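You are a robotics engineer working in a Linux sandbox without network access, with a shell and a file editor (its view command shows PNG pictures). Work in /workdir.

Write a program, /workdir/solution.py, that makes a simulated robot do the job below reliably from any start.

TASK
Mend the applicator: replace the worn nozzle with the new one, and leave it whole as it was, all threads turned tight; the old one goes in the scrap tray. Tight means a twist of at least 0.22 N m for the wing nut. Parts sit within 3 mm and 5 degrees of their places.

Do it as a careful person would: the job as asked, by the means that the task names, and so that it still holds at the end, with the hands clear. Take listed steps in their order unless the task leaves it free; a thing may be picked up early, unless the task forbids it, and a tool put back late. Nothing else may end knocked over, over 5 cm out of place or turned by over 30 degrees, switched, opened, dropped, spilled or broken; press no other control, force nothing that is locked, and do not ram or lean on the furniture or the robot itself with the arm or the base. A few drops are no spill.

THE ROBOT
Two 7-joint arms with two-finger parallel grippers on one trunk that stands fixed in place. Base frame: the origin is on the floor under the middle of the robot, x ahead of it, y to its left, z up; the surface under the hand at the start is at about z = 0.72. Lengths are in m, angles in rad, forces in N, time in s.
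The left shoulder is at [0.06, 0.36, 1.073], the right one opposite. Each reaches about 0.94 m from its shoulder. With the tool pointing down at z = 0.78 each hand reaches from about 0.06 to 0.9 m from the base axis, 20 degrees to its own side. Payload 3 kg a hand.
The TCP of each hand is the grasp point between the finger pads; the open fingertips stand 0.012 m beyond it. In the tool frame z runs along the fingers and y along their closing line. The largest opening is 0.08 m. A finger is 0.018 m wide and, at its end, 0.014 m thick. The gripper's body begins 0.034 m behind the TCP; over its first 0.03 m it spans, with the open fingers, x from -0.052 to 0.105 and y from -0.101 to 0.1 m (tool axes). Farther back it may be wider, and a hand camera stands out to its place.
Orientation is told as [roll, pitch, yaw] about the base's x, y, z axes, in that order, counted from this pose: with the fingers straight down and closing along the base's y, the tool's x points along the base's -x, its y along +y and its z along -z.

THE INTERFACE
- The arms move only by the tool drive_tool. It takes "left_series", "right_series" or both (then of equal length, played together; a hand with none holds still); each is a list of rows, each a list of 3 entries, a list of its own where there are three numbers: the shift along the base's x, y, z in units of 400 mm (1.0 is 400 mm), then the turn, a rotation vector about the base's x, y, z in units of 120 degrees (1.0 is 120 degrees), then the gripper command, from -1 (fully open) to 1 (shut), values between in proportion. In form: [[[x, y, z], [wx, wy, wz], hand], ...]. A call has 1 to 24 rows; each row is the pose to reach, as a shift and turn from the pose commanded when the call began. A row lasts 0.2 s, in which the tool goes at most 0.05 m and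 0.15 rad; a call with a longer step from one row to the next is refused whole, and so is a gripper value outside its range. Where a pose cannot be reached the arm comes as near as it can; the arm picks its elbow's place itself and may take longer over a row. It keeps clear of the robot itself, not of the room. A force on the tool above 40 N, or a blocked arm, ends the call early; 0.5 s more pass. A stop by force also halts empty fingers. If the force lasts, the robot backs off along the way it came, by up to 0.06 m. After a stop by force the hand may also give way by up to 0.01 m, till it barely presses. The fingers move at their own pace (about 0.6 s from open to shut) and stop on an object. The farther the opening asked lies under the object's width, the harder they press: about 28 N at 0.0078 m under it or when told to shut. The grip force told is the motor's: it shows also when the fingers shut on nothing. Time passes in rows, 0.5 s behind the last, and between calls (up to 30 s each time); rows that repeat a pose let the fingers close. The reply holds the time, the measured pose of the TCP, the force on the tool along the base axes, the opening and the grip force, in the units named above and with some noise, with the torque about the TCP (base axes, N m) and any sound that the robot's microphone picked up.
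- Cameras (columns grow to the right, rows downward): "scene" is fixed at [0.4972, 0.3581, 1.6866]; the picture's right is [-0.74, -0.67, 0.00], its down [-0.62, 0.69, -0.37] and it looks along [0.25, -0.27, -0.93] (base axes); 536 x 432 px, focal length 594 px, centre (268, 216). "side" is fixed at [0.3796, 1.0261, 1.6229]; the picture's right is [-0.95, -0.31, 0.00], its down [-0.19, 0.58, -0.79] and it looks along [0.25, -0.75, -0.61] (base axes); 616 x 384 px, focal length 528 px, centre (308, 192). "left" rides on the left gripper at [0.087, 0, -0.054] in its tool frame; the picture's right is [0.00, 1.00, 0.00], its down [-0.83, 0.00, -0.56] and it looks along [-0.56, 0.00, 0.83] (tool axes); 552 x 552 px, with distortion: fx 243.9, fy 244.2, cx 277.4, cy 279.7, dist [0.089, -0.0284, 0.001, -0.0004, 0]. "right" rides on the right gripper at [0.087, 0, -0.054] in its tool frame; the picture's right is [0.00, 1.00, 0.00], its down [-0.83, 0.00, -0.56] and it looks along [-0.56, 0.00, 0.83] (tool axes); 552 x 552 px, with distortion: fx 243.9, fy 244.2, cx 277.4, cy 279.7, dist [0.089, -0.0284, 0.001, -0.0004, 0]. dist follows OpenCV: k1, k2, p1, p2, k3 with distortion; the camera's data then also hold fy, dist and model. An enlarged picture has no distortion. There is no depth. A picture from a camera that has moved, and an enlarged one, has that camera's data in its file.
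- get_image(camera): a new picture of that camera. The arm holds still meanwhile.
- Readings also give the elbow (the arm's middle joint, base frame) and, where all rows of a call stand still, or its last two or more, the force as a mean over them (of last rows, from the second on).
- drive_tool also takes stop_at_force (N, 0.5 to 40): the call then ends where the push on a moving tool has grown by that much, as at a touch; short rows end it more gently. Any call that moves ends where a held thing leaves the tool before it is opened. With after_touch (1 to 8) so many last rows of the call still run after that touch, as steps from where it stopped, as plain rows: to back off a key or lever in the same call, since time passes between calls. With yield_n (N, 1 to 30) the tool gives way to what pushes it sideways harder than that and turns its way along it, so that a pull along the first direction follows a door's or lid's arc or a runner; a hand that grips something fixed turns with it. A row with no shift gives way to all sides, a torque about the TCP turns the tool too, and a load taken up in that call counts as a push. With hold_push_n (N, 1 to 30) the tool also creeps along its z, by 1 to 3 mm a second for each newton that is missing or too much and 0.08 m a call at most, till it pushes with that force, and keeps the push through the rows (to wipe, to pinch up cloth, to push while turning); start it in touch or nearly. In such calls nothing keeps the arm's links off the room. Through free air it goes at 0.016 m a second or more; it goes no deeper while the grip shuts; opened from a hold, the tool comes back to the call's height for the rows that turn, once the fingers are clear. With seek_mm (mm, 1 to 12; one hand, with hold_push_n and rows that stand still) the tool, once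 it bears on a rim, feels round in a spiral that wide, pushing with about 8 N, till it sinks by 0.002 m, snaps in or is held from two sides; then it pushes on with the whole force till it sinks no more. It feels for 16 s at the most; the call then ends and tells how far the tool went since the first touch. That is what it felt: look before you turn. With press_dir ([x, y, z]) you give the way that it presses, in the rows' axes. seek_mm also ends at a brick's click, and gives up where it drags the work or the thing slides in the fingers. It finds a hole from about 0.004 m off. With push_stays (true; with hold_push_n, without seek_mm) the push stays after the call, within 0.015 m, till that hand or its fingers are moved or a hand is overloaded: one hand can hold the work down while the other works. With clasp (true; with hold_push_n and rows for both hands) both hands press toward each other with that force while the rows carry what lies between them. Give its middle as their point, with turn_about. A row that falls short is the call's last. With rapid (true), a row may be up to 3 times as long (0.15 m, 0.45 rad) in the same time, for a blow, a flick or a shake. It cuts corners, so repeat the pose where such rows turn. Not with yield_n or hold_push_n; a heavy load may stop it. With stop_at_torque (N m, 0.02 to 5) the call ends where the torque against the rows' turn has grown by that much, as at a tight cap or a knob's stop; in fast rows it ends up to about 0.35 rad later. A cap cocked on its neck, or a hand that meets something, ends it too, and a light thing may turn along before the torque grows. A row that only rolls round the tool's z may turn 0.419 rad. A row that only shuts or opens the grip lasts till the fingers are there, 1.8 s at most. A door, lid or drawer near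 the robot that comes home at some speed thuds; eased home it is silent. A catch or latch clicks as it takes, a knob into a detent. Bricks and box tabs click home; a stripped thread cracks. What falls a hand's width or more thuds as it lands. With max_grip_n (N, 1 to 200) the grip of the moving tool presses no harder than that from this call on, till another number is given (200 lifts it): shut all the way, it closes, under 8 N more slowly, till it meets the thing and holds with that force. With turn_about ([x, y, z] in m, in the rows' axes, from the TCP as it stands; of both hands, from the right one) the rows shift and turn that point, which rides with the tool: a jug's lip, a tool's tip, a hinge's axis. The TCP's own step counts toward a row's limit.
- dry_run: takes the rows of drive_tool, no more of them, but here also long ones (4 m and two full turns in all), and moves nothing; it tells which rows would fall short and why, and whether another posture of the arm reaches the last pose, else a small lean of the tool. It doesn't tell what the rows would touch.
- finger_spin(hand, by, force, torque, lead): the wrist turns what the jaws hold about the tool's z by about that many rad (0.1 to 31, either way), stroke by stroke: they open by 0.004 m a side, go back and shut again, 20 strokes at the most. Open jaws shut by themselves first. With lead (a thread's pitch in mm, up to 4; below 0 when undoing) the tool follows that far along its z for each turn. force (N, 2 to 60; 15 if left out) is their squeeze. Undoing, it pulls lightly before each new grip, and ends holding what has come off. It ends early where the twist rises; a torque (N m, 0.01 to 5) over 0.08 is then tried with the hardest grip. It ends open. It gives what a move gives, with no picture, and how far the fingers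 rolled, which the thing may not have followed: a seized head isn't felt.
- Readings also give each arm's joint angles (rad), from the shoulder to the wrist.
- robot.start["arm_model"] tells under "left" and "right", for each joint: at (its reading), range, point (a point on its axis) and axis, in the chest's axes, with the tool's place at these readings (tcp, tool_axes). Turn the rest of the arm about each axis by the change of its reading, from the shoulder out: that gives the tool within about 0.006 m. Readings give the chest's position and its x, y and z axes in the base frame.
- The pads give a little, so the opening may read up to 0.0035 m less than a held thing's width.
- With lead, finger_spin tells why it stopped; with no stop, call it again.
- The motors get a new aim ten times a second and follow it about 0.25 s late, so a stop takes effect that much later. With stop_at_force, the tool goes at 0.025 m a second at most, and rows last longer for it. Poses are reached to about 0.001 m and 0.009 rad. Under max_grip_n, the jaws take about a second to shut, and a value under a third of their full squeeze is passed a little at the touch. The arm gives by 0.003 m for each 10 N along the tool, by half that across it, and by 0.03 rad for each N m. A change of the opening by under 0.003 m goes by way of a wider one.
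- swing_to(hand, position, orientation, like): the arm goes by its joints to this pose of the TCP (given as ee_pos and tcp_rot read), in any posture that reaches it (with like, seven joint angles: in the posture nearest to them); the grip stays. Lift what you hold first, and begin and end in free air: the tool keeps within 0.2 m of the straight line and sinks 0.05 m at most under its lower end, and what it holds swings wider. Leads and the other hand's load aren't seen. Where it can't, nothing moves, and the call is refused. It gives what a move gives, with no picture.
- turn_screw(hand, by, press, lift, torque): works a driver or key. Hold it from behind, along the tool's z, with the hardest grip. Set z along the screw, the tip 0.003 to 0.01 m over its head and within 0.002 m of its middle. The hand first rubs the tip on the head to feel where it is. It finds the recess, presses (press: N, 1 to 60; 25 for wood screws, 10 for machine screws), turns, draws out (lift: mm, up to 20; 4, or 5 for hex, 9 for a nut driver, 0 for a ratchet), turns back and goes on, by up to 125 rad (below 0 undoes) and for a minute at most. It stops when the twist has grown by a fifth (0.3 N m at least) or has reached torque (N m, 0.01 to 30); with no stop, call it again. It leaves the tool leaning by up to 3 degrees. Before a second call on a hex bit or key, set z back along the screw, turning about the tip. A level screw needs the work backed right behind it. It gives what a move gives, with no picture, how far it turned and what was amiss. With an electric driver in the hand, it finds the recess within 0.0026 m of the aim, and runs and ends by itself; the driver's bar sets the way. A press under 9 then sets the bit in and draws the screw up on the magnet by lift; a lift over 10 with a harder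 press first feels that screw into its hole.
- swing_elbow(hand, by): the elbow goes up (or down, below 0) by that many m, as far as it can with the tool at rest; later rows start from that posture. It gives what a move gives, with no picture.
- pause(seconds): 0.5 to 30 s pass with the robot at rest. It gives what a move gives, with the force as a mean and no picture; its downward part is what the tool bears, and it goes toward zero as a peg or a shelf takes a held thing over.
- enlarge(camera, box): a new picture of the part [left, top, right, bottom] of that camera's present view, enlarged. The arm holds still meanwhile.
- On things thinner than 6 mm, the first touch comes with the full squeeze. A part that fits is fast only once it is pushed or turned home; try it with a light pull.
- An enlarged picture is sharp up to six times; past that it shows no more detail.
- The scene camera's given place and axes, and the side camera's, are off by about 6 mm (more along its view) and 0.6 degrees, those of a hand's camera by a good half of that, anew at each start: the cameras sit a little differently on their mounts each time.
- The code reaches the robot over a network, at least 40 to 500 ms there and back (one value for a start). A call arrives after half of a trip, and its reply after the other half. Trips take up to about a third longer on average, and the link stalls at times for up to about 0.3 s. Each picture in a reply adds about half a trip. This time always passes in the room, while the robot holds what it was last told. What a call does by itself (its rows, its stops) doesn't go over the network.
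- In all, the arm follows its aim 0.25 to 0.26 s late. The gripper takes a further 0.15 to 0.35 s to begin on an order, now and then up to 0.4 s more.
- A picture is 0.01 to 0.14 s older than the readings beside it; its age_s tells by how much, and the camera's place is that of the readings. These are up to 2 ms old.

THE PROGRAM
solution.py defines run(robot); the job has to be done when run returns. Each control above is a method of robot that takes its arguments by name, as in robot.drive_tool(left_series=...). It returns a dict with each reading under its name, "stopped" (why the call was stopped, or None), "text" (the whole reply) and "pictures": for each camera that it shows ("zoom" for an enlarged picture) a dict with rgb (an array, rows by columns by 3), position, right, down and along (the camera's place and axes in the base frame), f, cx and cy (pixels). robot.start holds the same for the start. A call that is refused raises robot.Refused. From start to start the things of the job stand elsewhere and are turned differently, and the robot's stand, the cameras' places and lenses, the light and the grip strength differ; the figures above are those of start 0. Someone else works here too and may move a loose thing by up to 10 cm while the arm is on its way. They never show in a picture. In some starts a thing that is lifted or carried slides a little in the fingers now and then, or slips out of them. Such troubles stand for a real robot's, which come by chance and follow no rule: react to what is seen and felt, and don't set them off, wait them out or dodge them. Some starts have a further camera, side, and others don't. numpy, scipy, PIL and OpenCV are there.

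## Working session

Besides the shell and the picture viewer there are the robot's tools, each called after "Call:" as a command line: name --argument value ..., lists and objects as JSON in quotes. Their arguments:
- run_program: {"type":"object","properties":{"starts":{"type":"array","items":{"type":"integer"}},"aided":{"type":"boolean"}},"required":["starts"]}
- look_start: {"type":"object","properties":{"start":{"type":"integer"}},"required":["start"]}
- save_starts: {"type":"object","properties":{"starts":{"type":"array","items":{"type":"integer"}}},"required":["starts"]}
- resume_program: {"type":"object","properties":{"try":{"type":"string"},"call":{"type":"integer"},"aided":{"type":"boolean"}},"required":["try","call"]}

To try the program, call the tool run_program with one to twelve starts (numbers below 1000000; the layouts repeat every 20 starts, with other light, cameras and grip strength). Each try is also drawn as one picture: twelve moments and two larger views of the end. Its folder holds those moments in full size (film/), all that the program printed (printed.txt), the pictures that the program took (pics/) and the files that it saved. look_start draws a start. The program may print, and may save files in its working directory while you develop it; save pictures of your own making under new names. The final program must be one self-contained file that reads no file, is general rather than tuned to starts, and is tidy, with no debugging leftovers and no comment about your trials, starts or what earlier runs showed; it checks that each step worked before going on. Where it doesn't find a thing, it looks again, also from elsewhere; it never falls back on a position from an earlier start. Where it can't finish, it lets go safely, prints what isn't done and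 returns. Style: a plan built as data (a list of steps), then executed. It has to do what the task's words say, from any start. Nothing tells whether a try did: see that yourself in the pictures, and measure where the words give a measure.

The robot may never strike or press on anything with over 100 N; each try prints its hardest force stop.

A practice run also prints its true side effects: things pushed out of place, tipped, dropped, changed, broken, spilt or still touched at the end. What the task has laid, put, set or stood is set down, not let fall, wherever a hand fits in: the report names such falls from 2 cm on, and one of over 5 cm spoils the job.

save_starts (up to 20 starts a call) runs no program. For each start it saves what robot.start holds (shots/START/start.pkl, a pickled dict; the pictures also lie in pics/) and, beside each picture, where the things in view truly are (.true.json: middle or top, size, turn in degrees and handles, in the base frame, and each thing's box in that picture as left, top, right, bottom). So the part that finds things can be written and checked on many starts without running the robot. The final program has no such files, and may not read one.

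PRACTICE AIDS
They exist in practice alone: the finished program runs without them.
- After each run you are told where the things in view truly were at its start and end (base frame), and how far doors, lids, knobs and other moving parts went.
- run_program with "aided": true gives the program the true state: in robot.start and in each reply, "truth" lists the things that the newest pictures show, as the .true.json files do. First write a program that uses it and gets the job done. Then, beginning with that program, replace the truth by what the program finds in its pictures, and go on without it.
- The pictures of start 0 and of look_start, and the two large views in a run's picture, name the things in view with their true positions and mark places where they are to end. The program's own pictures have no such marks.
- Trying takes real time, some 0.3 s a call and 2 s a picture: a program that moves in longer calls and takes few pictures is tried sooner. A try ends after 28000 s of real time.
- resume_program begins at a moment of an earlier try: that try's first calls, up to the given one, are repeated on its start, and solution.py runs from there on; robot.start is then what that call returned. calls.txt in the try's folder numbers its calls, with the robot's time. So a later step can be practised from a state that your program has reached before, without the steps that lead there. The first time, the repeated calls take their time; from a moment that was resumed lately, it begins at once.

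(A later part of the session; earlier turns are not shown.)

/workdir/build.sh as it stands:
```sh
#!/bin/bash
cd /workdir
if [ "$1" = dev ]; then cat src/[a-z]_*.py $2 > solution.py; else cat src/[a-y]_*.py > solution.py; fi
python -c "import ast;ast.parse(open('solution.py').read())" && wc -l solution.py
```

```bash
cd /workdir; sed -n 271,520p src/e_job.py
```

```text
            for bump in self.bumps:
                off = np.abs(frames - bump)
                known += CRAMPED * ((off[:, :3, :3] < 0.35).all((1, 2)) & (off[:, :2, 3] < 0.02).all(1))
            few = np.flatnonzero(known < limit)
            rough = known[few] + crowding(frames[few], points[::7], maps[:1])
            few = few[np.argsort(rough)[:min(np.sum(rough < limit), 300)]]
            total = np.full(len(frames), OUT)
            total[few] = known[few] + crowding(frames[few], points, maps)
            return total
        return cost

    def best_move(self, part, grips, places, held=False):
        """The Move that serves best for gripping a part and taking it to one of the places."""
        cost, cost_there = self.cost_function(part), self.cost_function(part, self.kept_free(part))
        frames, extra = map(np.array, zip(*places))
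        here = [0.0 if held else cost((part.frame @ grip.frame)[None], grip.opening)[0] for grip in grips]
        best = Move(np.inf, np.inf, None, None)
        for crowding, grip in sorted(zip(here, grips), key=lambda pair: pair[0] + pair[1].extra):
            first = crowding + grip.extra
            if first + extra.min() >= best.cost:
                break
            totals = first + cost_there(frames @ grip.frame, grip.opening, extra, min(best.cost - first, OUT))
            if totals.min() < best.cost:
                best = Move(totals.min(), crowding, grip, frames[totals.argmin()])
        return best

    def choose_place(self, places):
        """The best of the places for the held part."""
        grip = Grip(self.grip, self.width, min(self.arm.at.opening + 0.017, 0.08), 0.0)
        return self.best_move(self.held, [grip], places, held=True).place

    def free_places(self, part, tilt=0.0, spacing=2):
        """Bare spots where a part can be put out of the way, leaning by tilt."""
        bench, kind = self.bench, part.kind
        solids = self.solids(without=part) + self.kept_free(part)
        room = bench.CELL * ndimage.distance_transform_edt(bench.painted(bench.ground, solids) < bench.level + 0.005)
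        to_edge = bench.CELL * ndimage.distance_transform_edt(~bench.off)
        to_others = bench.CELL * ndimage.distance_transform_edt(bench.off | (bench.ground < bench.level + 0.012))
        spots = bench.spots[::spacing, ::spacing].reshape(-1, 2)
        frames = np.array([shifted(np.eye(4), (*xy, bench.level)) for xy in spots[bench.lookup(room, spots) > 0.02]])
        frames = frames[self.arm.spare_reach(frames) > 0.012]
        frames = np.concatenate([frames @ pose(yaw=yaw) for yaw in np.arange(-PI, PI, PI / 4)])
        lying = kind.resting(tilted(part.frame, tilt), np.zeros(2), 0.0)
        lying = pose(yaw=-np.arctan2(*(tilt_axis(lying) if tilt else lying[:3, 0])[1::-1])) @ lying
        corners = carry(lying, kind.corners)
        outline = surface_points(*zip(corners.min(0)[:2], corners.max(0)[:2]), 0, 0.02)
        placed = outline @ frames[:, :3, :3].transpose(0, 2, 1) + frames[:, None, :3, 3]
        spots = frames[:, :2, 3]
        cluttered = (bench.lookup(room, np.linspace(part.frame[:2, 3], spots, 12)) < 0.02).mean(0)
        extra = (np.interp(bench.lookup(room, placed).min(1), [0.005, 0.015, 0.035], [20, 1.5, 0])
                 + np.interp(bench.lookup(to_edge, placed).min(1), [0.015, 0.035, 0.07, 0.12], [20, 2.5, 0.6, 0])
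                 + np.interp(bench.lookup(to_others, spots), [0.03, 0.11], [4, 0])
                 + np.interp(self.arm.spare_reach(frames), [0.012, 0.07], [1.5, 0])
                 + (6 + 12 * cluttered) * np.linalg.norm(spots - part.frame[:2, 3], axis=1))
        for other in self.parts.values():
            if other is not part and other.kind in (SCRAP_TRAY, NEW_NOZZLE):
                extra += np.interp(np.linalg.norm(spots - other.frame[:2, 3], axis=1), [0.05, 0.11], [2, 0])
        return [(frames[i] @ lying, extra[i]) for i in np.argsort(extra)[:1500]]

    def with_righting(self, part, places):
        """These like places for a lying part, with the cost of gripping it there so that it can be stood up."""
        cost, kind = self.cost_function(part), part.kind
        frames, extra = map(np.array, zip(*places))
        x, y, _ = tilt_axis(frames[0])
        at = np.maximum(kind.centre(frames[0]), (-1, -1, self.level + 0.018))
        hands = [pose(at, np.arctan2(-x, y), 0.8), pose(at, np.arctan2(x, -y), -0.5)]
        return zip(frames, np.min([cost(frames @ inv(frames[0]) @ hand, 0.06, extra) for hand in hands], axis=0))

    def with_regrip(self, part, places, goals):
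        """The places with the cost of a usual grip, once the part has settled there, that leads on to the goals."""
        cost, grips = self.cost_function(part), usual_grips(part.kind)
        (frames, extra), (ends, end_extra) = map(np.array, zip(*places)), map(np.array, zip(*goals))
        upright = np.array([pose((*frame[:2, 3], self.level), heading(frame)) for frame in frames])
        return zip(frames, np.min([cost(upright @ grip.frame, grip.opening, extra)
                                   + min(cost(ends @ grip.frame, grip.opening, end_extra - end_extra.min()).min(), 10)
                                   for grip in grips[::1 + len(grips) // 20]], axis=0))

    def better_places(self, part, goals):
        """Places in the open for a part that lies or is held badly; the more upright, the better."""
        kind, places = part.kind, []
        for share in (0.0, 0.5, 1.0):
            standing = self.with_regrip(part, self.free_places(part, share * kind.rights_from, 4), goals)
            places += [(frame, extra + share) for frame, extra in standing]
        onward = min(extra for _, extra in places)
        for rest in kind.rests[1:]:
            if rest < lean(part.frame) + 0.4:
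                lying = self.with_righting(part, self.free_places(part, rest, 4))
                places += [(frame, extra + onward + 3 + 1.5 * rest) for frame, extra in lying]
        return [(frame, extra + 5 * sum(apart(frame, other) < 0.025 and abs(lean(frame) - lean(other)) < 0.6
                                        for other in part.awkward)) for frame, extra in places]

    def drag_places(self, part):
        """Places to which a part can slide, with the cost of gripping it there."""
        bench, cost, points = self.bench, self.cost_function(part), carry(part.frame, part.kind.points)
        ways = turned((0, 0.03), (0, 0.055))[::2]
        frames = np.array([shifted(part.frame, way) for way in ways])
        swept = points + np.linspace(0, ways, 6)[:, :, None]
        blocked = (bench.lookup(bench.padded(self.obstacles(without=part), 0.0), swept) > swept[..., 2]).mean(2)
        extra = 40 * (blocked - blocked[0]).max(0) + 20 * bench.lookup(widened(bench.off, 6), frames[:, :3, 3])
        return list(zip(frames, extra + np.min([np.full(len(frames), HOPELESS)] + [
            cost(frames @ grip.frame, grip.opening, grip.extra)
            for grip in makeshift_grips(part.kind, part.frame)[::5]], axis=0)))

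    # Doing.

    def take(self, part, places, look=True):
        """Get a part into a firm grip in which it can go to one of the places, rearranging it first if need be."""
        for _ in range(12):
            if self.held and self.firm:
                return
            if self.held:
                self.set_down(self.choose_place(self.better_places(part, places)))
            elif part.lost:
                self.search(part)
                look = False
            else:
                self.reach_for(part, places, look)
                look = True
        raise Trouble(f'the {part.name} cannot be got into a firm grip')

    def choose_move(self, part, places):
        """A Move for a part, and whether its grip is one of the usual ones that lead straight to the places."""
        usual = self.best_move(part, usual_grips(part.kind) if lean(part.frame) < 0.1 else [], places)
        if usual.cost - min(extra for _, extra in places) < CRAMPED:
            return usual, True
        part.awkward.append(part.frame)
        makeshift = self.best_move(part, makeshift_grips(part.kind, part.frame), self.better_places(part, places))
        return (usual, True) if usual.cost < makeshift.cost + 1 else (makeshift, False)

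    def drag_clear(self, part):
        """Press the shut fingers on a part and draw it into the open. Returns whether there was room to try."""
        arm, move = self.arm, self.best_move(part, presses(part.kind, part.frame), self.drag_places(part))
        if move.crowding > CRAMPED:
            return False
        start, end = (arm.aim_for(frame @ move.grip.frame, 0.0) for frame in (part.frame, move.place))
        self.bumps.append(start.frame)
        self.travel(start.raised(0.012))
        part.lost = True
        if arm.lower(start.z - 0.006):
            arm.move(end.but(z=arm.aim.z), step=0.004, hold_push_n=3, press_dir=[0, 0, -1], stop_at_force=10)
            part.frame = move.place
        self.back_off()
        return True

    def reach_for(self, part, places, look):
        """Go to a part and, unless a look shows that it is not as expected, grip and lift it."""
        planned = part.frame
        (_, crowding, grip, _), usual = self.choose_move(part, places)
        if crowding > CRAMPED and self.drag_clear(part):
            return
        if crowding > HOPELESS:
            part.lost = True
            raise Trouble(f'the {part.name} lies where the hand cannot get at it')
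        self.travel(self.arm.aim_for(planned @ grip.frame, grip.opening).raised(HOVER))
        if look:
            part.lost = not self.confirm(part, [self.look()])
        if part.lost or apart(planned, part.frame) > 0.006:
            return
        if part.kind.period < PI and usual:
            part.frame = shifted(planned, part.frame[:3, 3] - planned[:3, 3])
        goal = self.arm.aim_for(part.frame @ grip.frame, grip.opening)
        self.arm.move(goal.raised(HOVER))
        part.lost = True
        self.descend(goal)
        self.arm.set_opening(0.0)
        width = self.arm.at.opening
        if abs(width - grip.width) > 0.005 if usual else width < 0.004:
            self.bumps += [] if usual else [goal.frame]
            raise Trouble(f'the fingers did not close on the {part.name} as they should')
        part.frame, part.lost = shifted(self.arm.at.frame @ inv(grip.frame), UP * (goal.z - self.arm.at.z)), False
        if usual and part.kind.slips:
            part.frame = seen_in_hand(part.kind, part.frame, self.look(), ALONG_PADS)
        self.hold(part, inv(part.frame) @ self.arm.at.frame, usual)
        self.lift(0.03)

    def hold(self, part, grip, firm):
        self.held, self.grip, self.width, self.firm = part, grip, self.arm.at.opening, firm
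        self.check_hold()

    def lift(self, height):
        """Draw the held part straight up; if it is caught or does not stay in the grip, let it down again."""
        start, part = self.arm.aim, self.held
        caught = self.arm.move(start.raised(height), step=0.005, hold=4, stop_at_force=12)
        mishap = self.review_hold()
        if caught or mishap:
            if self.arm.at.opening > 0.003:
                self.arm.lower(start.z)
            self.release()
            part.lost = True
            self.bumps += [] if mishap else [start.frame]
            raise Trouble(mishap or f'the {part.name} does not come up')

    def check_grip(self):
        """See whether the held part has slid between the pads, and to where."""
        part = self.held
        if self.firm and part.kind.slips:
            view = self.look()
            part.frame = seen_in_hand(part.kind, view.hand @ inv(self.grip), view, part.kind.slips)
            self.grip = inv(part.frame) @ view.hand

    def aim_to_put(self, frame):
        return self.arm.aim_for(frame @ self.grip, 0.0)

    def release(self):
        self.held = None
        self.arm.set_opening(min(self.arm.at.opening + 0.017, 0.08))

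    def back_off(self):
        self.arm.move(self.arm.aim.raised(HOVER), step=0.02, hold=1)

    def set_down(self, place):
        """Put the held part down at this pose, let go and look at it."""
        part, slack = self.held, 0.012 if self.firm else 0.022
        self.travel(self.aim_to_put(place).raised(slack + 0.013))
        self.check_grip()
        goal = self.aim_to_put(place @ pose(yaw=self.firm * (self.arm.aim.yaw - self.aim_to_put(place).yaw)))
        self.arm.move(goal.raised(slack + 0.004))
        touched = self.arm.lower(goal.z - slack)
        self.check_hold()
        if not touched or self.arm.at.z > goal.z + slack + 0.001:
            self.bumps.append(goal.frame)
            raise Trouble(f'the {part.name} found no footing where it was to stand')
        self.release()
        self.reserved.pop(part, None)
        part.frame = part.kind.settled(part.frame, part.kind.bottom(place))
        self.back_off()
        if not (self.firm and self.confirm(part, [self.look()])) and not self.examine(part, part.frame):
            self.search(part)

    def push_home(self, seat, entry, slack):
        """Lower the held part on to its seat, which it enters this much higher, and let go."""
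        part = self.held
        for _ in range(3):
            self.travel(self.aim_to_put(seat).raised(entry + 0.010))
            self.check_grip()
            goal = self.aim_to_put(seat)
            self.arm.move(goal.raised(entry + 0.005), hold=1)
            self.arm.lower(goal.z - 0.004)
            self.check_hold()
            if part.frame[2, 3] > seat[2, 3] + slack:
                self.arm.move(self.arm.aim, hold=2, hold_push_n=6, seek_mm=5, press_dir=[0, 0, -1])
                self.check_hold()
            if abs(part.frame[2, 3] - seat[2, 3]) < slack and apart(part.frame, seat) < 0.006:
                self.release()
                return
            self.lift(goal.z + entry + 0.010 - self.arm.aim.z)
        self.firm = False
        raise Trouble(f'the {part.name} does not go into its place')
```

```bash
cd /workdir; cat src/f_steps.py
```

```text
# ---------------------------------------------------------------- the job

STUD_SIDE = {'left nut': -1, 'right nut': 1}
HUB_WIDTH, NUT_OPENING = 0.017, 0.034
TIGHT = 0.22            # N m, as the task asks
TIGHTEN_TO = 0.65


class Job(Worker):
    """The steps of the plan. Each can be called again after a Trouble."""

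    def __init__(self, robot):
        super().__init__(robot)
        self.parts = {name: Part(name, kind) for name, kind in [
            ('clamp plate', CLAMP_PLATE), ('worn nozzle', WORN_NOZZLE), ('new nozzle', NEW_NOZZLE),
            ('left nut', WING_NUT), ('right nut', WING_NUT), ('scrap tray', SCRAP_TRAY)]}
        self.undone = dict.fromkeys(STUD_SIDE, 0.0)  # radians by which each nut stands above its seat
        self.thread = dict.fromkeys(STUD_SIDE, 0.0)  # radians from each nut's seat to its thread's end
        self.on_stud = set(STUD_SIDE)

    # Getting ready.

    def clear_right_arm(self):
        arm = Arm(self.robot, 'right')
        arm.move(Aim(*(arm.shoulder + (0.29, -0.14, -0.02))))

    def picture_from(self, *aims):
        self.arm.move(*aims, hold=2)
        return self.look()

    def find_plate(self):
        """Pictures from high above the bench, and the clamp plate's pose in them."""
        views, plain = [], replace(CLAMP_PLATE, creases=())
        height = BENCH_ABOUT + PLATE_SEAT
        for x in (0.58, 0.68, 0.48):
            views += [self.picture_from(Aim(x, y, BENCH_ABOUT + 0.29)) for y in (0.32, 0.12, -0.08)]
            centres = clumps(plain, views, (), between(SPACE[..., 2] - height, -0.009, 0.021))
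            for score, plate in best_first(locate(plain, views, (), height, centre, False)[0] for centre in centres):
                if score > 0.48:
                    return views, pose(plate[:3, 3], wrap(heading(plate) + PI / 2, PI) - PI / 2)
        raise Trouble('the applicator is nowhere to be seen')

    def survey(self):
        """Calibrate the camera on the applicator, feel its height, find the parts and map the bench."""
        views, plate = self.find_plate()
        x, y, z = plate[:3, 3]
        high, near = Aim(x, y, z + 0.20), Aim(x, y, z + 0.095)
        views += [self.picture_from(high.but(x=x - 0.04, y=y - 0.2, yaw=-PI / 2)),
                  self.picture_from(high.but(y=y + 0.05, yaw=-PI / 2))]
        close = [self.picture_from(near.but(yaw=yaw)) for yaw in (-PI / 2, -0.5, 0.5, 1.4)]
        x, y = calibrate(views + close, plate)[0][:2, 3]
        tip = z + NOZZLE_SEAT + 0.061 + 0.012
        self.arm.move(Aim(x, y, tip + 0.025, 1.4), Aim(x, y, tip + 0.025, 1.4, opening=0.0))
        if not self.arm.lower(tip - 0.03):
            raise Trouble('the hand did not feel the nozzle where it was seen')
        plate[2, 3] += self.arm.at.z - tip
        self.arm.move(near.but(yaw=1.4, opening=0.0))
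        views += close + [self.picture_from(high.but(yaw=1.4)),
                          self.picture_from(high.but(x=x - 0.04, y=y - 0.2, yaw=1.2))]
        for _ in range(2):
            self.applicator, self.correction = calibrate(views, plate)
            plate = self.applicator
            for view in views:
                view.correct(self.correction)
        self.note_seats()
        for name in ('clamp plate', 'worn nozzle', *STUD_SIDE):
            self.parts[name].frame = self.seats[name].copy()
        for view in views:
            self.mark_known(view)
        for name in STUD_SIDE:
            self.see_wings(self.parts[name], close)
        if not self.confirm(self.parts['clamp plate'], close):
            raise Trouble('what was taken for the applicator does not look like it')
        self.map_bench(views)

    def map_bench(self, views):
        loose = [self.parts['new nozzle'], self.parts['scrap tray']]
        for part in loose:
            part.frame = None
            found = self.sightings(part, views, self.likely_places(part, views), False)
            part.frame = found[0][1] if found and found[0][0] > SURE else None
        self.bench = Bench(views, self.level, self.solids())
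        for part in loose:
            if part.frame is None:
                self.search(part)
                self.bench = Bench(views, self.level, self.solids())

    def note_seats(self):
        socket = shifted(self.applicator, UP * NOZZLE_SEAT)
        self.seats = {'clamp plate': self.applicator, 'worn nozzle': socket, 'new nozzle': socket}
        for name, side in STUD_SIDE.items():
            self.seats[name] = self.applicator @ pose((side * STUD_SPAN, 0, NUT_SEAT))

    def see_wings(self, nut, views):
        """Find which way the wings of a nut on its stud point."""
        frames = [pose(nut.frame[:3, 3], yaw) for yaw in np.arange(0, PI, PI / 24)]
        nut.frame = max(frames, key=lambda frame: agreement(WING_NUT, frame, views))

    # The nuts.

    def find_nut(self, name):
        """The nut of this name. If it has been lost, look for it and note whether it is on its stud."""
        nut, seat = self.parts[name], self.seats[name]
        if nut.lost:
            self.search(nut)
            if (apart(nut.frame, seat) < 0.004 and lean(nut.frame) < 0.25
                    and 0 < nut.frame[2, 3] - seat[2, 3] + 0.004 < STUD_TOP - NUT_SEAT + 0.003):
                self.on_stud.add(name)
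            else:
                self.on_stud.discard(name)
        return nut

    def stroke_ends(self, nut):
        """The hand's yaws between which it turns a nut."""
        high = self.arm.bearing(self.seats[nut.name][:3, 3]) + 1.7
        return high - PI, high

    def nut_aim(self, nut, yaw):
        x, y, z = self.seats[nut.name][:3, 3]
        return Aim(x, y, z + self.undone[nut.name] * THREAD_LEAD + WING_NUT.grip_height, yaw, opening=NUT_OPENING)

    def grip_nut(self, nut, yaw):
        """Take the fingers over the wings to this yaw, and shut them on the hub."""
        arm, goal = self.arm, self.nut_aim(nut, yaw)
        above = goal.raised(0.026)
        if np.linalg.norm(np.subtract(arm.aim[:3], goal[:3])) < 0.008:
            arm.move(arm.aim.but(opening=NUT_OPENING), above.but(yaw=arm.aim.yaw), above, goal.raised(0.012), goal,
                     goal.but(opening=0.0), turn=0.4)
        else:
            self.travel(above)
            self.see_wings(nut, [self.look()])
            goal = goal.but(yaw=yaw + wrap(heading(nut.frame) - yaw, PI))
            arm.move(goal.raised(0.026))
            self.descend(goal)
            arm.set_opening(0.0)
        if abs(arm.at.opening - HUB_WIDTH) > 0.004:
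            nut.lost = True
            raise Trouble(f'the fingers did not close on the hub of the {nut.name}')

    def turn_nut(self, nut, yaw, **how):
        """Turn the gripped nut until the hand has this yaw, following the thread."""
        arm, start = self.arm, self.arm.aim
        stopped = arm.move(start.but(yaw=yaw).raised((yaw - start.yaw) * THREAD_LEAD), **how)
        self.undone[nut.name] += arm.aim.yaw - start.yaw
        nut.frame = pose(self.seats[nut.name][:3, 3] + UP * self.undone[nut.name] * THREAD_LEAD, arm.aim.yaw)
        return stopped

    def feel_stud(self, name):
        """Correct a stud's place by the side force on the hand that grips its nut."""
        self.seats[name][:2, 3] += np.clip(0.4 * (self.arm.GIVE * self.arm.force)[:2], -0.0004, 0.0004)

    def thread_holds(self):
        """Pull lightly on the gripped nut."""
        before = self.arm.at.z
        self.arm.move(self.arm.aim.raised(0.0035), hold=2)
        return self.arm.at.z - before < 0.0014

    def unscrew(self, name):
        """Turn a nut until it lifts off its stud."""
        nut = self.find_nut(name)
        low, high = self.stroke_ends(nut)
        while name in self.on_stud:
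            if self.undone[name] > 24 * PI:
                raise Trouble(f'the {name} does not come off')
            self.grip_nut(nut, low - 0.4 + (heading(nut.frame) - low + 0.4) % PI)
            if self.undone[name] < 0.8:
                self.turn_nut(nut, min(self.arm.aim.yaw + 0.8, high), turn=0.07)
            self.turn_nut(nut, high, turn=0.4)
            self.feel_stud(name)
            if self.thread_holds():
                self.thread[name] = self.undone[name] + PI
                continue
            self.undone[name] = self.thread[name]
            self.on_stud.remove(name)
            self.hold(nut, pose(UP * WING_NUT.grip_height), True)
            if self.arm.move(self.arm.aim.raised(0.014), step=0.003, stop_at_force=7) and self.arm.force[2] < -2:
                self.held = None
                self.on_stud.add(name)
                self.thread[name] += PI
                self.arm.move(self.nut_aim(nut, high).but(opening=0.0))
            self.check_hold()

    def remove_nut(self, name):
        self.unscrew(name)
        self.put_aside(name)

    def put_on_stud(self, name):
        """Stand a nut on its stud and turn it until a pull shows that the thread has caught."""
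        nut = self.find_nut(name)
        low, high = self.stroke_ends(nut)
        if name not in self.on_stud:
            start = self.seats[name][:3, 3] + UP * self.thread[name] * THREAD_LEAD
            places = [(pose(start, high + spin), 0.0) for spin in WING_NUT.spins]
            self.take(nut, places)
            seat = min(places, key=lambda place: abs(self.aim_to_put(place[0]).yaw - high))[0]
            self.push_home(seat, self.applicator[2, 3] + STUD_TOP - start[2], 0.0035)
            self.on_stud.add(name)
        for _ in range(3):
            self.undone[name] = self.thread[name]
            for _ in range(2):
                self.grip_nut(nut, high + 0.4 - (high + 0.4 - heading(nut.frame)) % PI)
                self.arm.move(self.arm.aim.raised(-0.001))
                self.turn_nut(nut, low, turn=0.3)
            self.arm.move(self.arm.aim.raised(0.001))
            if self.thread_holds():
                return
            self.arm.lower(self.arm.aim.z - 0.006)
        self.on_stud.remove(name)
        raise Trouble(f'the thread of the {name} does not catch')

    def threaded_nut(self, name):
        nut = self.find_nut(name)
        if name not in self.on_stud:
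            self.put_on_stud(name)
        return nut

    def leave_nut(self):
        self.arm.set_opening(NUT_OPENING)
        self.back_off()

    def run_down(self, name):
        """Turn a nut nearly down to where it sat, so that the plate stays level."""
        nut = self.threaded_nut(name)
        low, high = self.stroke_ends(nut)
        while self.undone[name] > PI + 0.3:
            self.grip_nut(nut, high + 0.4 - (high + 0.4 - heading(nut.frame)) % PI)
            if self.turn_nut(nut, max(low, self.arm.aim.yaw - self.undone[name] + PI), turn=0.4, stop_at_torque=0.3):
                break
        self.leave_nut()

    def tighten(self, name):
        """Turn a nut till it resists, then in small steps till it bears a steady twist well above tight."""
        arm, nut = self.arm, self.threaded_nut(name)
        low, high = self.stroke_ends(nut)
        while self.undone[name] > -6 * PI:
            self.grip_nut(nut, high + 0.8 - (high + 0.8 - heading(nut.frame)) % PI)
            resists = self.turn_nut(nut, low, turn=0.07, stop_at_torque=0.4)
            while resists and arm.aim.yaw > low - 0.5:
                self.turn_nut(nut, arm.aim.yaw - 0.07, hold=3)
                if arm.twist > TIGHTEN_TO:
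                    print(f'the {name} is tight: it bore {arm.twist:.2f} N m ({TIGHT} asked)')
                    arm.move(arm.aim.but(yaw=arm.aim.yaw + 0.12))
                    self.leave_nut()
                    return
        raise Trouble(f'the {name} does not get tight')

    # The other parts.

    def reserve_room(self):
        """Keep room for the worn nozzle in the tray, and the best bare spot for the plate and the fingers."""
        plate = self.parts['clamp plate']
        self.reserved[self.parts['worn nozzle']] = [turned((0, 0.025), (0.061, 0.025))], self.tray_places(0.01)[0][0]
        place = self.best_move(plate, usual_grips(CLAMP_PLATE), self.free_places(plate)).place
        self.reserved[plate] = PLATE + [box((-0.01, 0.01), (-0.05, 0.05), (0, 0.012))], place

    def put_aside(self, name):
        part = self.parts[name]
        self.take(part, self.free_places(part))
        self.set_down(self.choose_place(self.free_places(part)))

    def clear_plate(self):
        """Find the plate and, if it lies on or against the applicator, put it aside."""
        plate = self.parts['clamp plate']
        if plate.lost:
            self.search(plate)
        if self.held or plate.kind.centre(plate.frame)[2] > self.level + 0.015:
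            self.put_aside(plate.name)

    def tray_places(self, nearest=0.0):
        """Poses for a nozzle in the tray, from its middle toward the arm."""
        at = self.parts['scrap tray'].frame[:3, 3] + UP * TRAY_FLOOR
        bearing = self.arm.bearing(at)
        return [(pose(at - off * np.array([np.cos(bearing), np.sin(bearing), 0]), spin), 12 * off)
                for off in (nearest, 0.012, 0.024) for spin in WORN_NOZZLE.spins]

    def in_tray(self, part):
        x, y, z = carry(inv(self.parts['scrap tray'].frame), part.kind.centre(part.frame))
        return max(abs(x), abs(y)) < 0.052 and z < 0.04

    def scrap_worn_nozzle(self):
        worn, tray = self.parts['worn nozzle'], self.parts['scrap tray']
        if worn.lost:
            self.search(worn)
        if not self.held and self.in_tray(worn) and sum(apart(worn.frame, old) < 0.06 for old in worn.awkward) > 2:
            print('the worn nozzle fell into the tray and cannot be gripped there; it stays as it lies')
            return
        self.take(worn, self.tray_places(), look=not self.is_seated(worn))
        for _ in range(4):
            if tray.lost:
                self.search(tray)
            planned = tray.frame
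            self.travel(self.aim_to_put(self.choose_place(self.tray_places())).raised(0.045))
            tray.lost = not self.confirm(tray, [self.look()])
            if not tray.lost and apart(planned, tray.frame) < 0.01:
                break
        else:
            raise Trouble('the scrap tray does not stay where it was seen')
        self.set_down(self.choose_place(self.tray_places()))
        if not self.in_tray(worn):
            raise Trouble('the worn nozzle is not in the tray')

    def is_seated(self, part):
        off = np.linalg.norm(part.frame[:3, 3] - self.seats[part.name][:3, 3])
        return not part.lost and part is not self.held and off < 0.003 and lean(part.frame) < np.radians(5)

    def fit_part(self, name, spins, entry):
        """Fetch a part, push it home at one of the (spin, extra cost) pairs and see that it sits there."""
        part, seat = self.parts[name], self.seats[name]
        if part.lost or self.is_seated(part) and not self.examine(part, seat):
            self.search(part)
        if self.is_seated(part):
            return
        places = [(seat @ pose(yaw=spin), extra) for spin, extra in spins]
        self.take(part, places)
        self.push_home(self.choose_place(places), entry, 0.004)
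        part.frame = pose(seat[:3, 3], heading(part.frame))
        self.back_off()
        if not (self.confirm(part, [self.look()]) and self.is_seated(part)):
            part.lost = True
            raise Trouble(f'the {name} does not sit in its place')

    def fit_new_nozzle(self):
        self.fit_part('new nozzle', [(spin, 0.0) for spin in NEW_NOZZLE.spins], BODY_TOP - NOZZLE_SEAT)

    def fit_plate(self):
        self.fit_part('clamp plate', [(0.0, 0.0), (PI, 8.0)], NOZZLE_SEAT + 0.061)

    def inspect(self):
        """Measure from all sides how the parts sit."""
        views = self.views_round(self.applicator[:2, 3], 0.165)
        for name in ('clamp plate', 'new nozzle', *STUD_SIDE):
            part = self.parts[name]
            if part.kind is WING_NUT:
                self.see_wings(part, views)
            seen = self.confirm(part, views, FREE if part.kind is CLAMP_PLATE else SHIFTS)
            off = np.linalg.norm(part.frame[:3, 3] - self.seats[name][:3, 3])
            if not seen or off > 0.003 or lean(part.frame) > np.radians(5):
                raise Trouble(f'the {name} is not seen in its place')
            print(f'the {name} sits {off * 1000:.1f} mm from its place and leans {np.degrees(lean(part.frame)):.1f} deg')

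    def look_into_tray(self):
        """See that the worn nozzle is still in the tray; if not, put it there again."""
        worn, tray = self.parts['worn nozzle'], self.parts['scrap tray']
        if not self.held:
            views = self.views_round(tray.frame[:2, 3], 0.15)
            for part in (tray, worn):
                if part.lost or not self.confirm(part, views):
                    self.search(part)
        if self.held or not self.in_tray(worn):
            self.scrap_worn_nozzle()

    # Coming away.

    def recover(self):
        """After a Trouble: get the hand into free air, with whatever it still holds."""
        arm = self.arm
        if mishap := self.review_hold():
            print(mishap)
        if not self.held:
            if arm.aim.opening == 0 and arm.at.opening > 0.004:     # the fingers may have caught something else
                arm.move(arm.aim, hold=2)
                arm.lower(arm.aim.z - 0.05 * (arm.at.opening > 0.004))
            arm.set_opening(float(np.clip(arm.at.opening + 0.017, NUT_OPENING, 0.08)))
        arm.move(arm.within_reach(arm.aim.raised(0.04)), step=0.005, stop_at_force=15)
        self.check_hold()

    def let_go(self):
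        """Put down whatever is held."""
        if self.held:
            try:
                self.set_down(self.choose_place(self.better_places(self.held, self.free_places(self.held))))
            except Trouble:
                if self.held:
                    self.arm.lower(self.level, step=0.004)
                    self.release()

    def withdraw(self):
        arm = self.arm
        arm.move(arm.within_reach(arm.aim.but(z=max(arm.aim.z, arm.home.z - 0.05))), arm.home)


class Step(NamedTuple):
    words: str
    action: callable
    args: tuple = ()
    repairs: tuple = ()     # steps that set things right again before another attempt


PLATE_ASIDE = Step('put the clamp plate aside', Job.clear_plate)
FIT_NOZZLE = Step('fit the new nozzle', Job.fit_new_nozzle)
PLAN = [
    Step('move the right arm out of the way', Job.clear_right_arm),
    Step('survey the bench', Job.survey),
    Step('find room for the parts', Job.reserve_room),
    Step('unscrew the left nut and put it aside', Job.remove_nut, ('left nut',)),
    Step('unscrew the right nut and put it aside', Job.remove_nut, ('right nut',)),
    PLATE_ASIDE,
    Step('put the worn nozzle in the scrap tray', Job.scrap_worn_nozzle),
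    FIT_NOZZLE,
    Step('fit the clamp plate', Job.fit_plate, repairs=(PLATE_ASIDE, FIT_NOZZLE)),
    Step('start the left nut on its stud', Job.put_on_stud, ('left nut',)),
    Step('run the left nut down', Job.run_down, ('left nut',)),
    Step('start the right nut on its stud', Job.put_on_stud, ('right nut',)),
    Step('run the right nut down', Job.run_down, ('right nut',)),
    Step('tighten the right nut', Job.tighten, ('right nut',)),
    Step('tighten the left nut', Job.tighten, ('left nut',)),
    Step('try the right nut again', Job.tighten, ('right nut',)),
    Step('inspect the applicator', Job.inspect),
    Step('look into the scrap tray', Job.look_into_tray),
]
ATTEMPTS = 7


def carry_out(job, step):
    """Whether the step could be done within a few attempts."""
    for attempt in range(ATTEMPTS):
        try:
            if attempt:
                job.recover()
                if not all(carry_out(job, repair) for repair in step.repairs):
                    return False
            step.action(job, *step.args)
            return True
        except Trouble as trouble:
            print(f'{step.words}: {trouble}')
    return False


def run(robot):
    job = Job(robot)
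    left = list(PLAN)
    while left and carry_out(job, left[0]):
        print(f'done: {left.pop(0).words}')
    if left:
        carry_out(job, Step('let go', Job.recover))
        carry_out(job, Step('put down what is held', Job.let_go))
        print('NOT DONE: ' + '; '.join(step.words for step in left))
    carry_out(job, Step('withdraw the hand', Job.withdraw))
```

```bash
cd /workdir; cat src/z_dev.py; cat brief.sh; ./build.sh
```

```text
# ======== development logging ========
import pickle as _pk, time as _time
_plain_run = run
NAMES={'left nut':'wing nut','right nut':'wing nut'}
SKIP=()
RESUME=None
EXPERIMENT=None
STOP_AFTER=None
LOST=None
FIRST=None
THREAD=40.8
CASES=()
MAXCALLS=900
MAXCPU=700
CALL=None
DROPS=None      # function(spy, rows) -> row index at which to let go, or None
KEEP=('correction','applicator','seats','undone','thread','on_stud','mount','grip','bumps','wood','width','firm')
class Budget(Exception): pass
class Spy:
    def __init__(s, r):
        s.r=r; s.start=r.start; s.Refused=r.Refused; s.n=0; s.truth=r.start.get('truth'); s.t=0; s.log=open('log.txt','w'); s.np=0; s.last={}; s.step=''
    def say(s,*a): print(f'[{s.n} {s.t:.0f}s]',*a,file=s.log,flush=True)
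    def get_image(s,**k):
        s.n+=1; r=s.r.get_image(**k); s.truth=r.get('truth',s.truth); s.np+=1
        p=dict(r['pictures'][k['camera']]); 
        cv2.imwrite(f'v{s.n:03d}.jpg',p['rgb'][:,:,::-1],[1,95]); del p['rgb']
        j=s.job
        _pk.dump(dict(pic=p,truth=s.truth,mount=j.mount,corr=j.correction,opening=j.arm.at.opening,app=j.applicator,parts={n:q.frame for n,q in j.parts.items()},lost=[n for n,q in j.parts.items() if q.lost],held=j.held and j.held.name,grip=j.grip),open(f'v{s.n:03d}.pkl','wb'))
        s.say('picture'); return r
    def drive_tool(s,**k):
        at=DROPS(s,k) if DROPS and s.job.held and 'left_series' in k else None
        if at is not None:
            rows=k['left_series']; s.say('INJECT DROP',s.job.held.name,at,len(rows))
            for r in rows[at:at+3]: r[2]=float(max(1-(s.job.width+0.022)/0.04,-1))
            rows=rows[:at+3]; k['left_series']=(rows+[[rows[-1][0],rows[-1][1],1.0]]*2)[:24]
        s.n+=1; r=s.r.drive_tool(**k); s.truth=r.get('truth',s.truth); s.t=r['time_s']
        s.watch()
        if at is not None: r['stopped']='the held thing left the tool; the commanded pose is now the measured one'
        extra=[x[:150] for x in r['text'].split('\n') if not x.startswith(('left_','right_','chest','time_s','stops so','left joints allow','right joints allow'))]
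        extra.insert(0,np.round(r['left_joint angles'],1).tolist())
        if s.n>MAXCALLS or _time.process_time()>MAXCPU: s.say('BUDGET'); raise Budget
        s.say('  drive',len(k.get('left_series',[])),{a:b for a,b in k.items() if 'series' not in a} or '',r['left_ee_pos'],r['left_tcp_rot'],'F',r['left_wrist_force'],'T',r['left_wrist_torque'][2],'w',r['left_grip_width'],extra or '')
        return r
    def swing_to(s,**k):
        s.n+=1; r=s.r.swing_to(**k); s.t=r['time_s']; s.say('  SWING',r['left_ee_pos'],r['left_tcp_rot'],np.round(r['left_joint angles'],1).tolist(),r['stopped']); return r
    def watch(s):
        j=s.job; held=j.held and NAMES.get(j.held.name,j.held.name)
        for t in s.truth or []:
            n=t['name']; c=np.array(t.get('centre',t.get('top')))
            if n=='wing nut': continue
            if n in s.last and n!=held and np.linalg.norm(c-s.last[n])>0.004: s.say('MOVED',n,s.last[n],'->',c,t.get('yaw'),t.get('tilt'))
            s.last[n]=c
    def err(s,part):
        if part is None or part.frame is None: return ''
        c=carry(part.frame,part.kind.middle); out=f'{part.name} at {np.round(c,4)} yaw {np.degrees(heading(part.frame)):.1f} lean {np.degrees(lean(part.frame)):.1f}'
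        T=[t for t in s.truth or [] if t['name']==NAMES.get(part.name,part.name)]
        if T:
            t=min(T,key=lambda t:np.linalg.norm(t['centre']-c))
            out+=f" | err {np.round((c-t['centre'])*1000,1)} true yaw {t['yaw']} tilt {t['tilt']}"
        return out
def _wrap(cls,name,spy):
    f=getattr(cls,name)
    def g(self,*a,**k):
        part=next((x for x in a if isinstance(x,Part)),None) or self.held; t0=_time.process_time()
        try: r=f(self,*a,**k)
        except Trouble as t: spy.say(name,'TROUBLE',t); raise
        if name=='sightings': spy.say(name,part.name,f'{_time.process_time()-t0:.1f}s',[(round(float(s),2),np.round(part.kind.centre(fr),3).tolist(),round(np.degrees(lean(fr)))) for s,fr in r[:5]]); return r
        if name=='best_move':
            if r.grip is None: return r
            h0=part.frame@r.grip.frame; h1=r.place@r.grip.frame; d=lambda h: np.round(np.degrees(self.arm.aim_for(h,0)[3:6])).tolist()
            spy.say(name,part.name,f'{_time.process_time()-t0:.1f}s cost {r.cost:.1f}/{r.crowding:.1f} w {r.grip.width:.3f}',np.round(h0[:3,3],3),d(h0),'->',np.round(h1[:3,3],3),d(h1),'tilt',round(np.degrees(lean(r.place)))); return r
        spy.say(name,r if isinstance(r,(bool,np.bool_)) else '',spy.err(part),f'agree {spy.ag:.2f}' if name in('confirm',) else '', 'inhand '+str(np.round(inv(self.grip)[:3,3]*1000,1)) if name in('check_grip','take') and self.held else '', np.round(self.seats[part.name][:2,3],4) if name=='turn_nut' else '')
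        return r
    setattr(cls,name,g)
def run(robot):
    global agreement
    spy=Spy(robot); spy.ag=spy.sc=0; globals()['SPY']=spy
    if CASES:
        import re as _re
        def far(c):
            l=[l for l in open('/workdir/runs/'+c[0].split('/')[0]+'/log.txt') if l.startswith(f'[{c[2]} ') and '  drive' in l][0]
            return np.linalg.norm(np.array(eval(_re.search(r'\[0\.[^]]*\]',l).group(0)))-robot.start['left_ee_pos'])
        globals().update(zip(('RESUME','LOST','CALL','FIRST','STOP_AFTER'),min(CASES,key=far)))
    if RESUME:
        import re as _re
        base=_pk.load(open('/workdir/shots/%d/start.pkl'%(int(_re.search(r'start(\d+)',RESUME).group(1))%20),'rb'))
        spy.start={**base,**robot.start,'pictures':base['pictures']}; globals()['BASE']=base
        spy.n=int(_re.search(r'state(\d+)',RESUME).group(1))
    for n in ('confirm','examine','search','sightings','best_move','take','drag_clear','check_grip','release','see_wings','turn_nut','check_hold'): _wrap(Job,n,spy)
    ag=agreement
    def agreement(*a): spy.ag=ag(*a); return spy.ag
    init=Job.__init__
    def init2(self,r):
        init(self,r); spy.job=self
        if RESUME:
            words,st,parts,bench,held,aim=_pk.load(open('/workdir/runs/'+RESUME+'.pkl','rb'))
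            src=st.pop('src',RESUME.split('/')[0]); spy.src=src
            for n in st.pop('lost',[]): self.parts[n].lost=True
            self.thread.update(st.pop('thread'))
            st.pop('reserved',None); self.__dict__.update(st)
            if 'nozzle' in self.seats: self.seats['new nozzle']=self.seats['worn nozzle']=self.seats['nozzle']
            if self.wood is None: self.wood=bench_colour({'rgb':cv2.imread(f'/workdir/runs/{src}/v003.jpg')[:,:,::-1]})
            for n,fr in parts.items(): self.parts[n].frame=fr
            self.bench=Bench.__new__(Bench); self.bench.__dict__.update(bench); self.held=held and self.parts[held]; self.arm.aim=Aim(*aim)
            self.arm.read(r.start); self.arm.first_joints=np.array(BASE['left_joint angles'])
            if self.held and not self.width: self.width,self.firm=self.arm.at.opening,True
            words=words.replace('put the left nut aside','unscrew the left nut and put it aside').replace('put the right nut aside','unscrew the right nut and put it aside')
            ws=[s.words for s in PLAN]
            if EXPERIMENT is None: del PLAN[:ws.index(FIRST) if FIRST else ws.index(words)+1]
            if LOST:
                self.arm.aim=self.arm.at; self.held=None; p=self.parts[LOST]; p.lost=True; p.frame=pose(self.arm.at[:3],heading(p.frame)); spy.n=CALL
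                if LOST in self.thread and not self.thread[LOST]: self.thread[LOST]=self.undone[LOST]=THREAD
                self.on_stud.discard(LOST); self.recover()
    Job.__init__=init2
    global carry_out
    co=carry_out
    def carry_out(job,step):
        spy.say('=====',step.words); spy.step=step.words; r=co(job,step)
        st={k:v for k,v in job.__dict__.items() if k in KEEP}; st['lost']=[n for n,p in job.parts.items() if p.lost]
        if RESUME: st['src']=spy.src
        _pk.dump((step.words,st,{n:p.frame for n,p in job.parts.items()},job.bench and job.bench.__dict__,job.held and job.held.name,tuple(job.arm.aim)),open(f'state{spy.n:03d}.pkl','wb'))
        return r
    import builtins
    globals()['print']=lambda *a,**k: None if str(a[0]).startswith('done:') else builtins.print(*a,**k)
    if EXPERIMENT:
        job=Job(spy); EXPERIMENT(job); return
    for i,s in enumerate(PLAN):
        if SKIP and s.words.startswith(SKIP): PLAN[i]=Step(s.words,(lambda job,*a: job.leave_nut()) if s.words.startswith('run the') else (lambda job,*a: None))
    if STOP_AFTER: del PLAN[[s.words for s in PLAN].index(STOP_AFTER)+1:]
    try: _plain_run(spy)
    except Budget: print('BUDGET USED UP')
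#!/bin/bash
# brief.sh run : troubles, moves, slides, seeks
for r in "$@"; do echo "## $r $(tail -1 runs/$r/log.txt | cut -c1-14)"; grep "TROUBLE\|MOVED\|passed its limit\|seek_mm\|False.*agree\|spot\|left the\|thud\|crack\|sound\|heard" runs/$r/log.txt | cut -c1-${W:-210}
grep "check_hold\|check_grip" runs/$r/log.txt | python3 -c "
import sys,re
for l in sys.stdin:
    m=re.search(r'lean ([\d.]+) \| err \[([^]]*)\] true yaw \S+ tilt (\d+)',l)
    if m and (max(abs(float(x)) for x in m.group(2).split())>2.5 or abs(float(m.group(1))-int(m.group(3)))>3): print('SLID?',l[:170].rstrip())
"; done
1799 solution.py
```

Call:
run_program --starts '[100]'

```text
start 100: the program ran to its end; ended at 746 s after 346 calls; force stops 0; side effects: none; picture: runs/032_start100/film.png
truly, at the start (base frame, m): new nozzle middle [0.615, 0.142, 0.75], turned -66.0 degrees; clamp plate middle [0.735, 0.25, 0.794], turned -90.0 degrees; wing nut middle [0.735, 0.306, 0.813], turned -90.0 degrees; wing nut middle [0.735, 0.194, 0.813], turned -90.0 degrees; worn nozzle middle [0.735, 0.25, 0.803], turned -90.0 degrees; scrap top [0.768, 0.086, 0.724], turned 143.0 degrees; green plug middle [0.621, 0.395, 0.727], turned 1.0 degrees; blue plug middle [0.657, 0.455, 0.727], turned 1.0 degrees; red plug middle [0.693, 0.395, 0.727], turned 1.0 degrees; white plug middle [0.729, 0.455, 0.727], turned 1.0 degrees; scrap tray middle [0.768, 0.086, 0.735], turned 143.0 degrees
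truly, at the end (base frame, m): new nozzle middle [0.735, 0.25, 0.803], turned -95.0 degrees; clamp plate middle [0.735, 0.25, 0.794], turned -90.0 degrees; wing nut middle [0.735, 0.306, 0.813], turned 63.0 degrees; wing nut middle [0.735, 0.194, 0.813], turned 30.0 degrees; worn nozzle middle [0.769, 0.086, 0.754], turned -60.0 degrees; scrap top [0.768, 0.086, 0.724], turned 143.0 degrees; green plug middle [0.621, 0.395, 0.727], turned 1.0 degrees; red plug middle [0.693, 0.395, 0.727], turned 1.0 degrees; blue plug middle [0.657, 0.455, 0.727], turned 1.0 degrees; white plug middle [0.729, 0.455, 0.727], turned 1.0 degrees
done: move the right arm out of the way
done: survey the bench
done: find room for the parts
done: unscrew the left nut and put it aside
done: unscrew the right nut and put it aside
done: put the clamp plate aside
done: put the worn nozzle in the scrap tray
done: fit the new nozzle
done: fit the clamp plate
done: start the left nut on its stud
done: run the left nut down
done: start the right nut on its stud
done: run the right nut down
the right nut is tight: it bore 0.66 N m (0.22 asked)
done: tighten the right nut
the left nut is tight: it bore 0.69 N m (0.22 asked)
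done: tighten the left nut
the right nut is tight: it bore 0.84 N m (0.22 asked)
done: try the right nut again
the clamp plate sits 0.2 mm from its place and leans 0.2 deg
the new nozzle sits 0.2 mm from its place and leans 0.0 deg
the left nut sits 0.5 mm from its place and leans 0.0 deg
the right nut sits 0.3 mm from its place and leans 0.0 deg
done: inspect the applicator
done: look into the scrap tray
```

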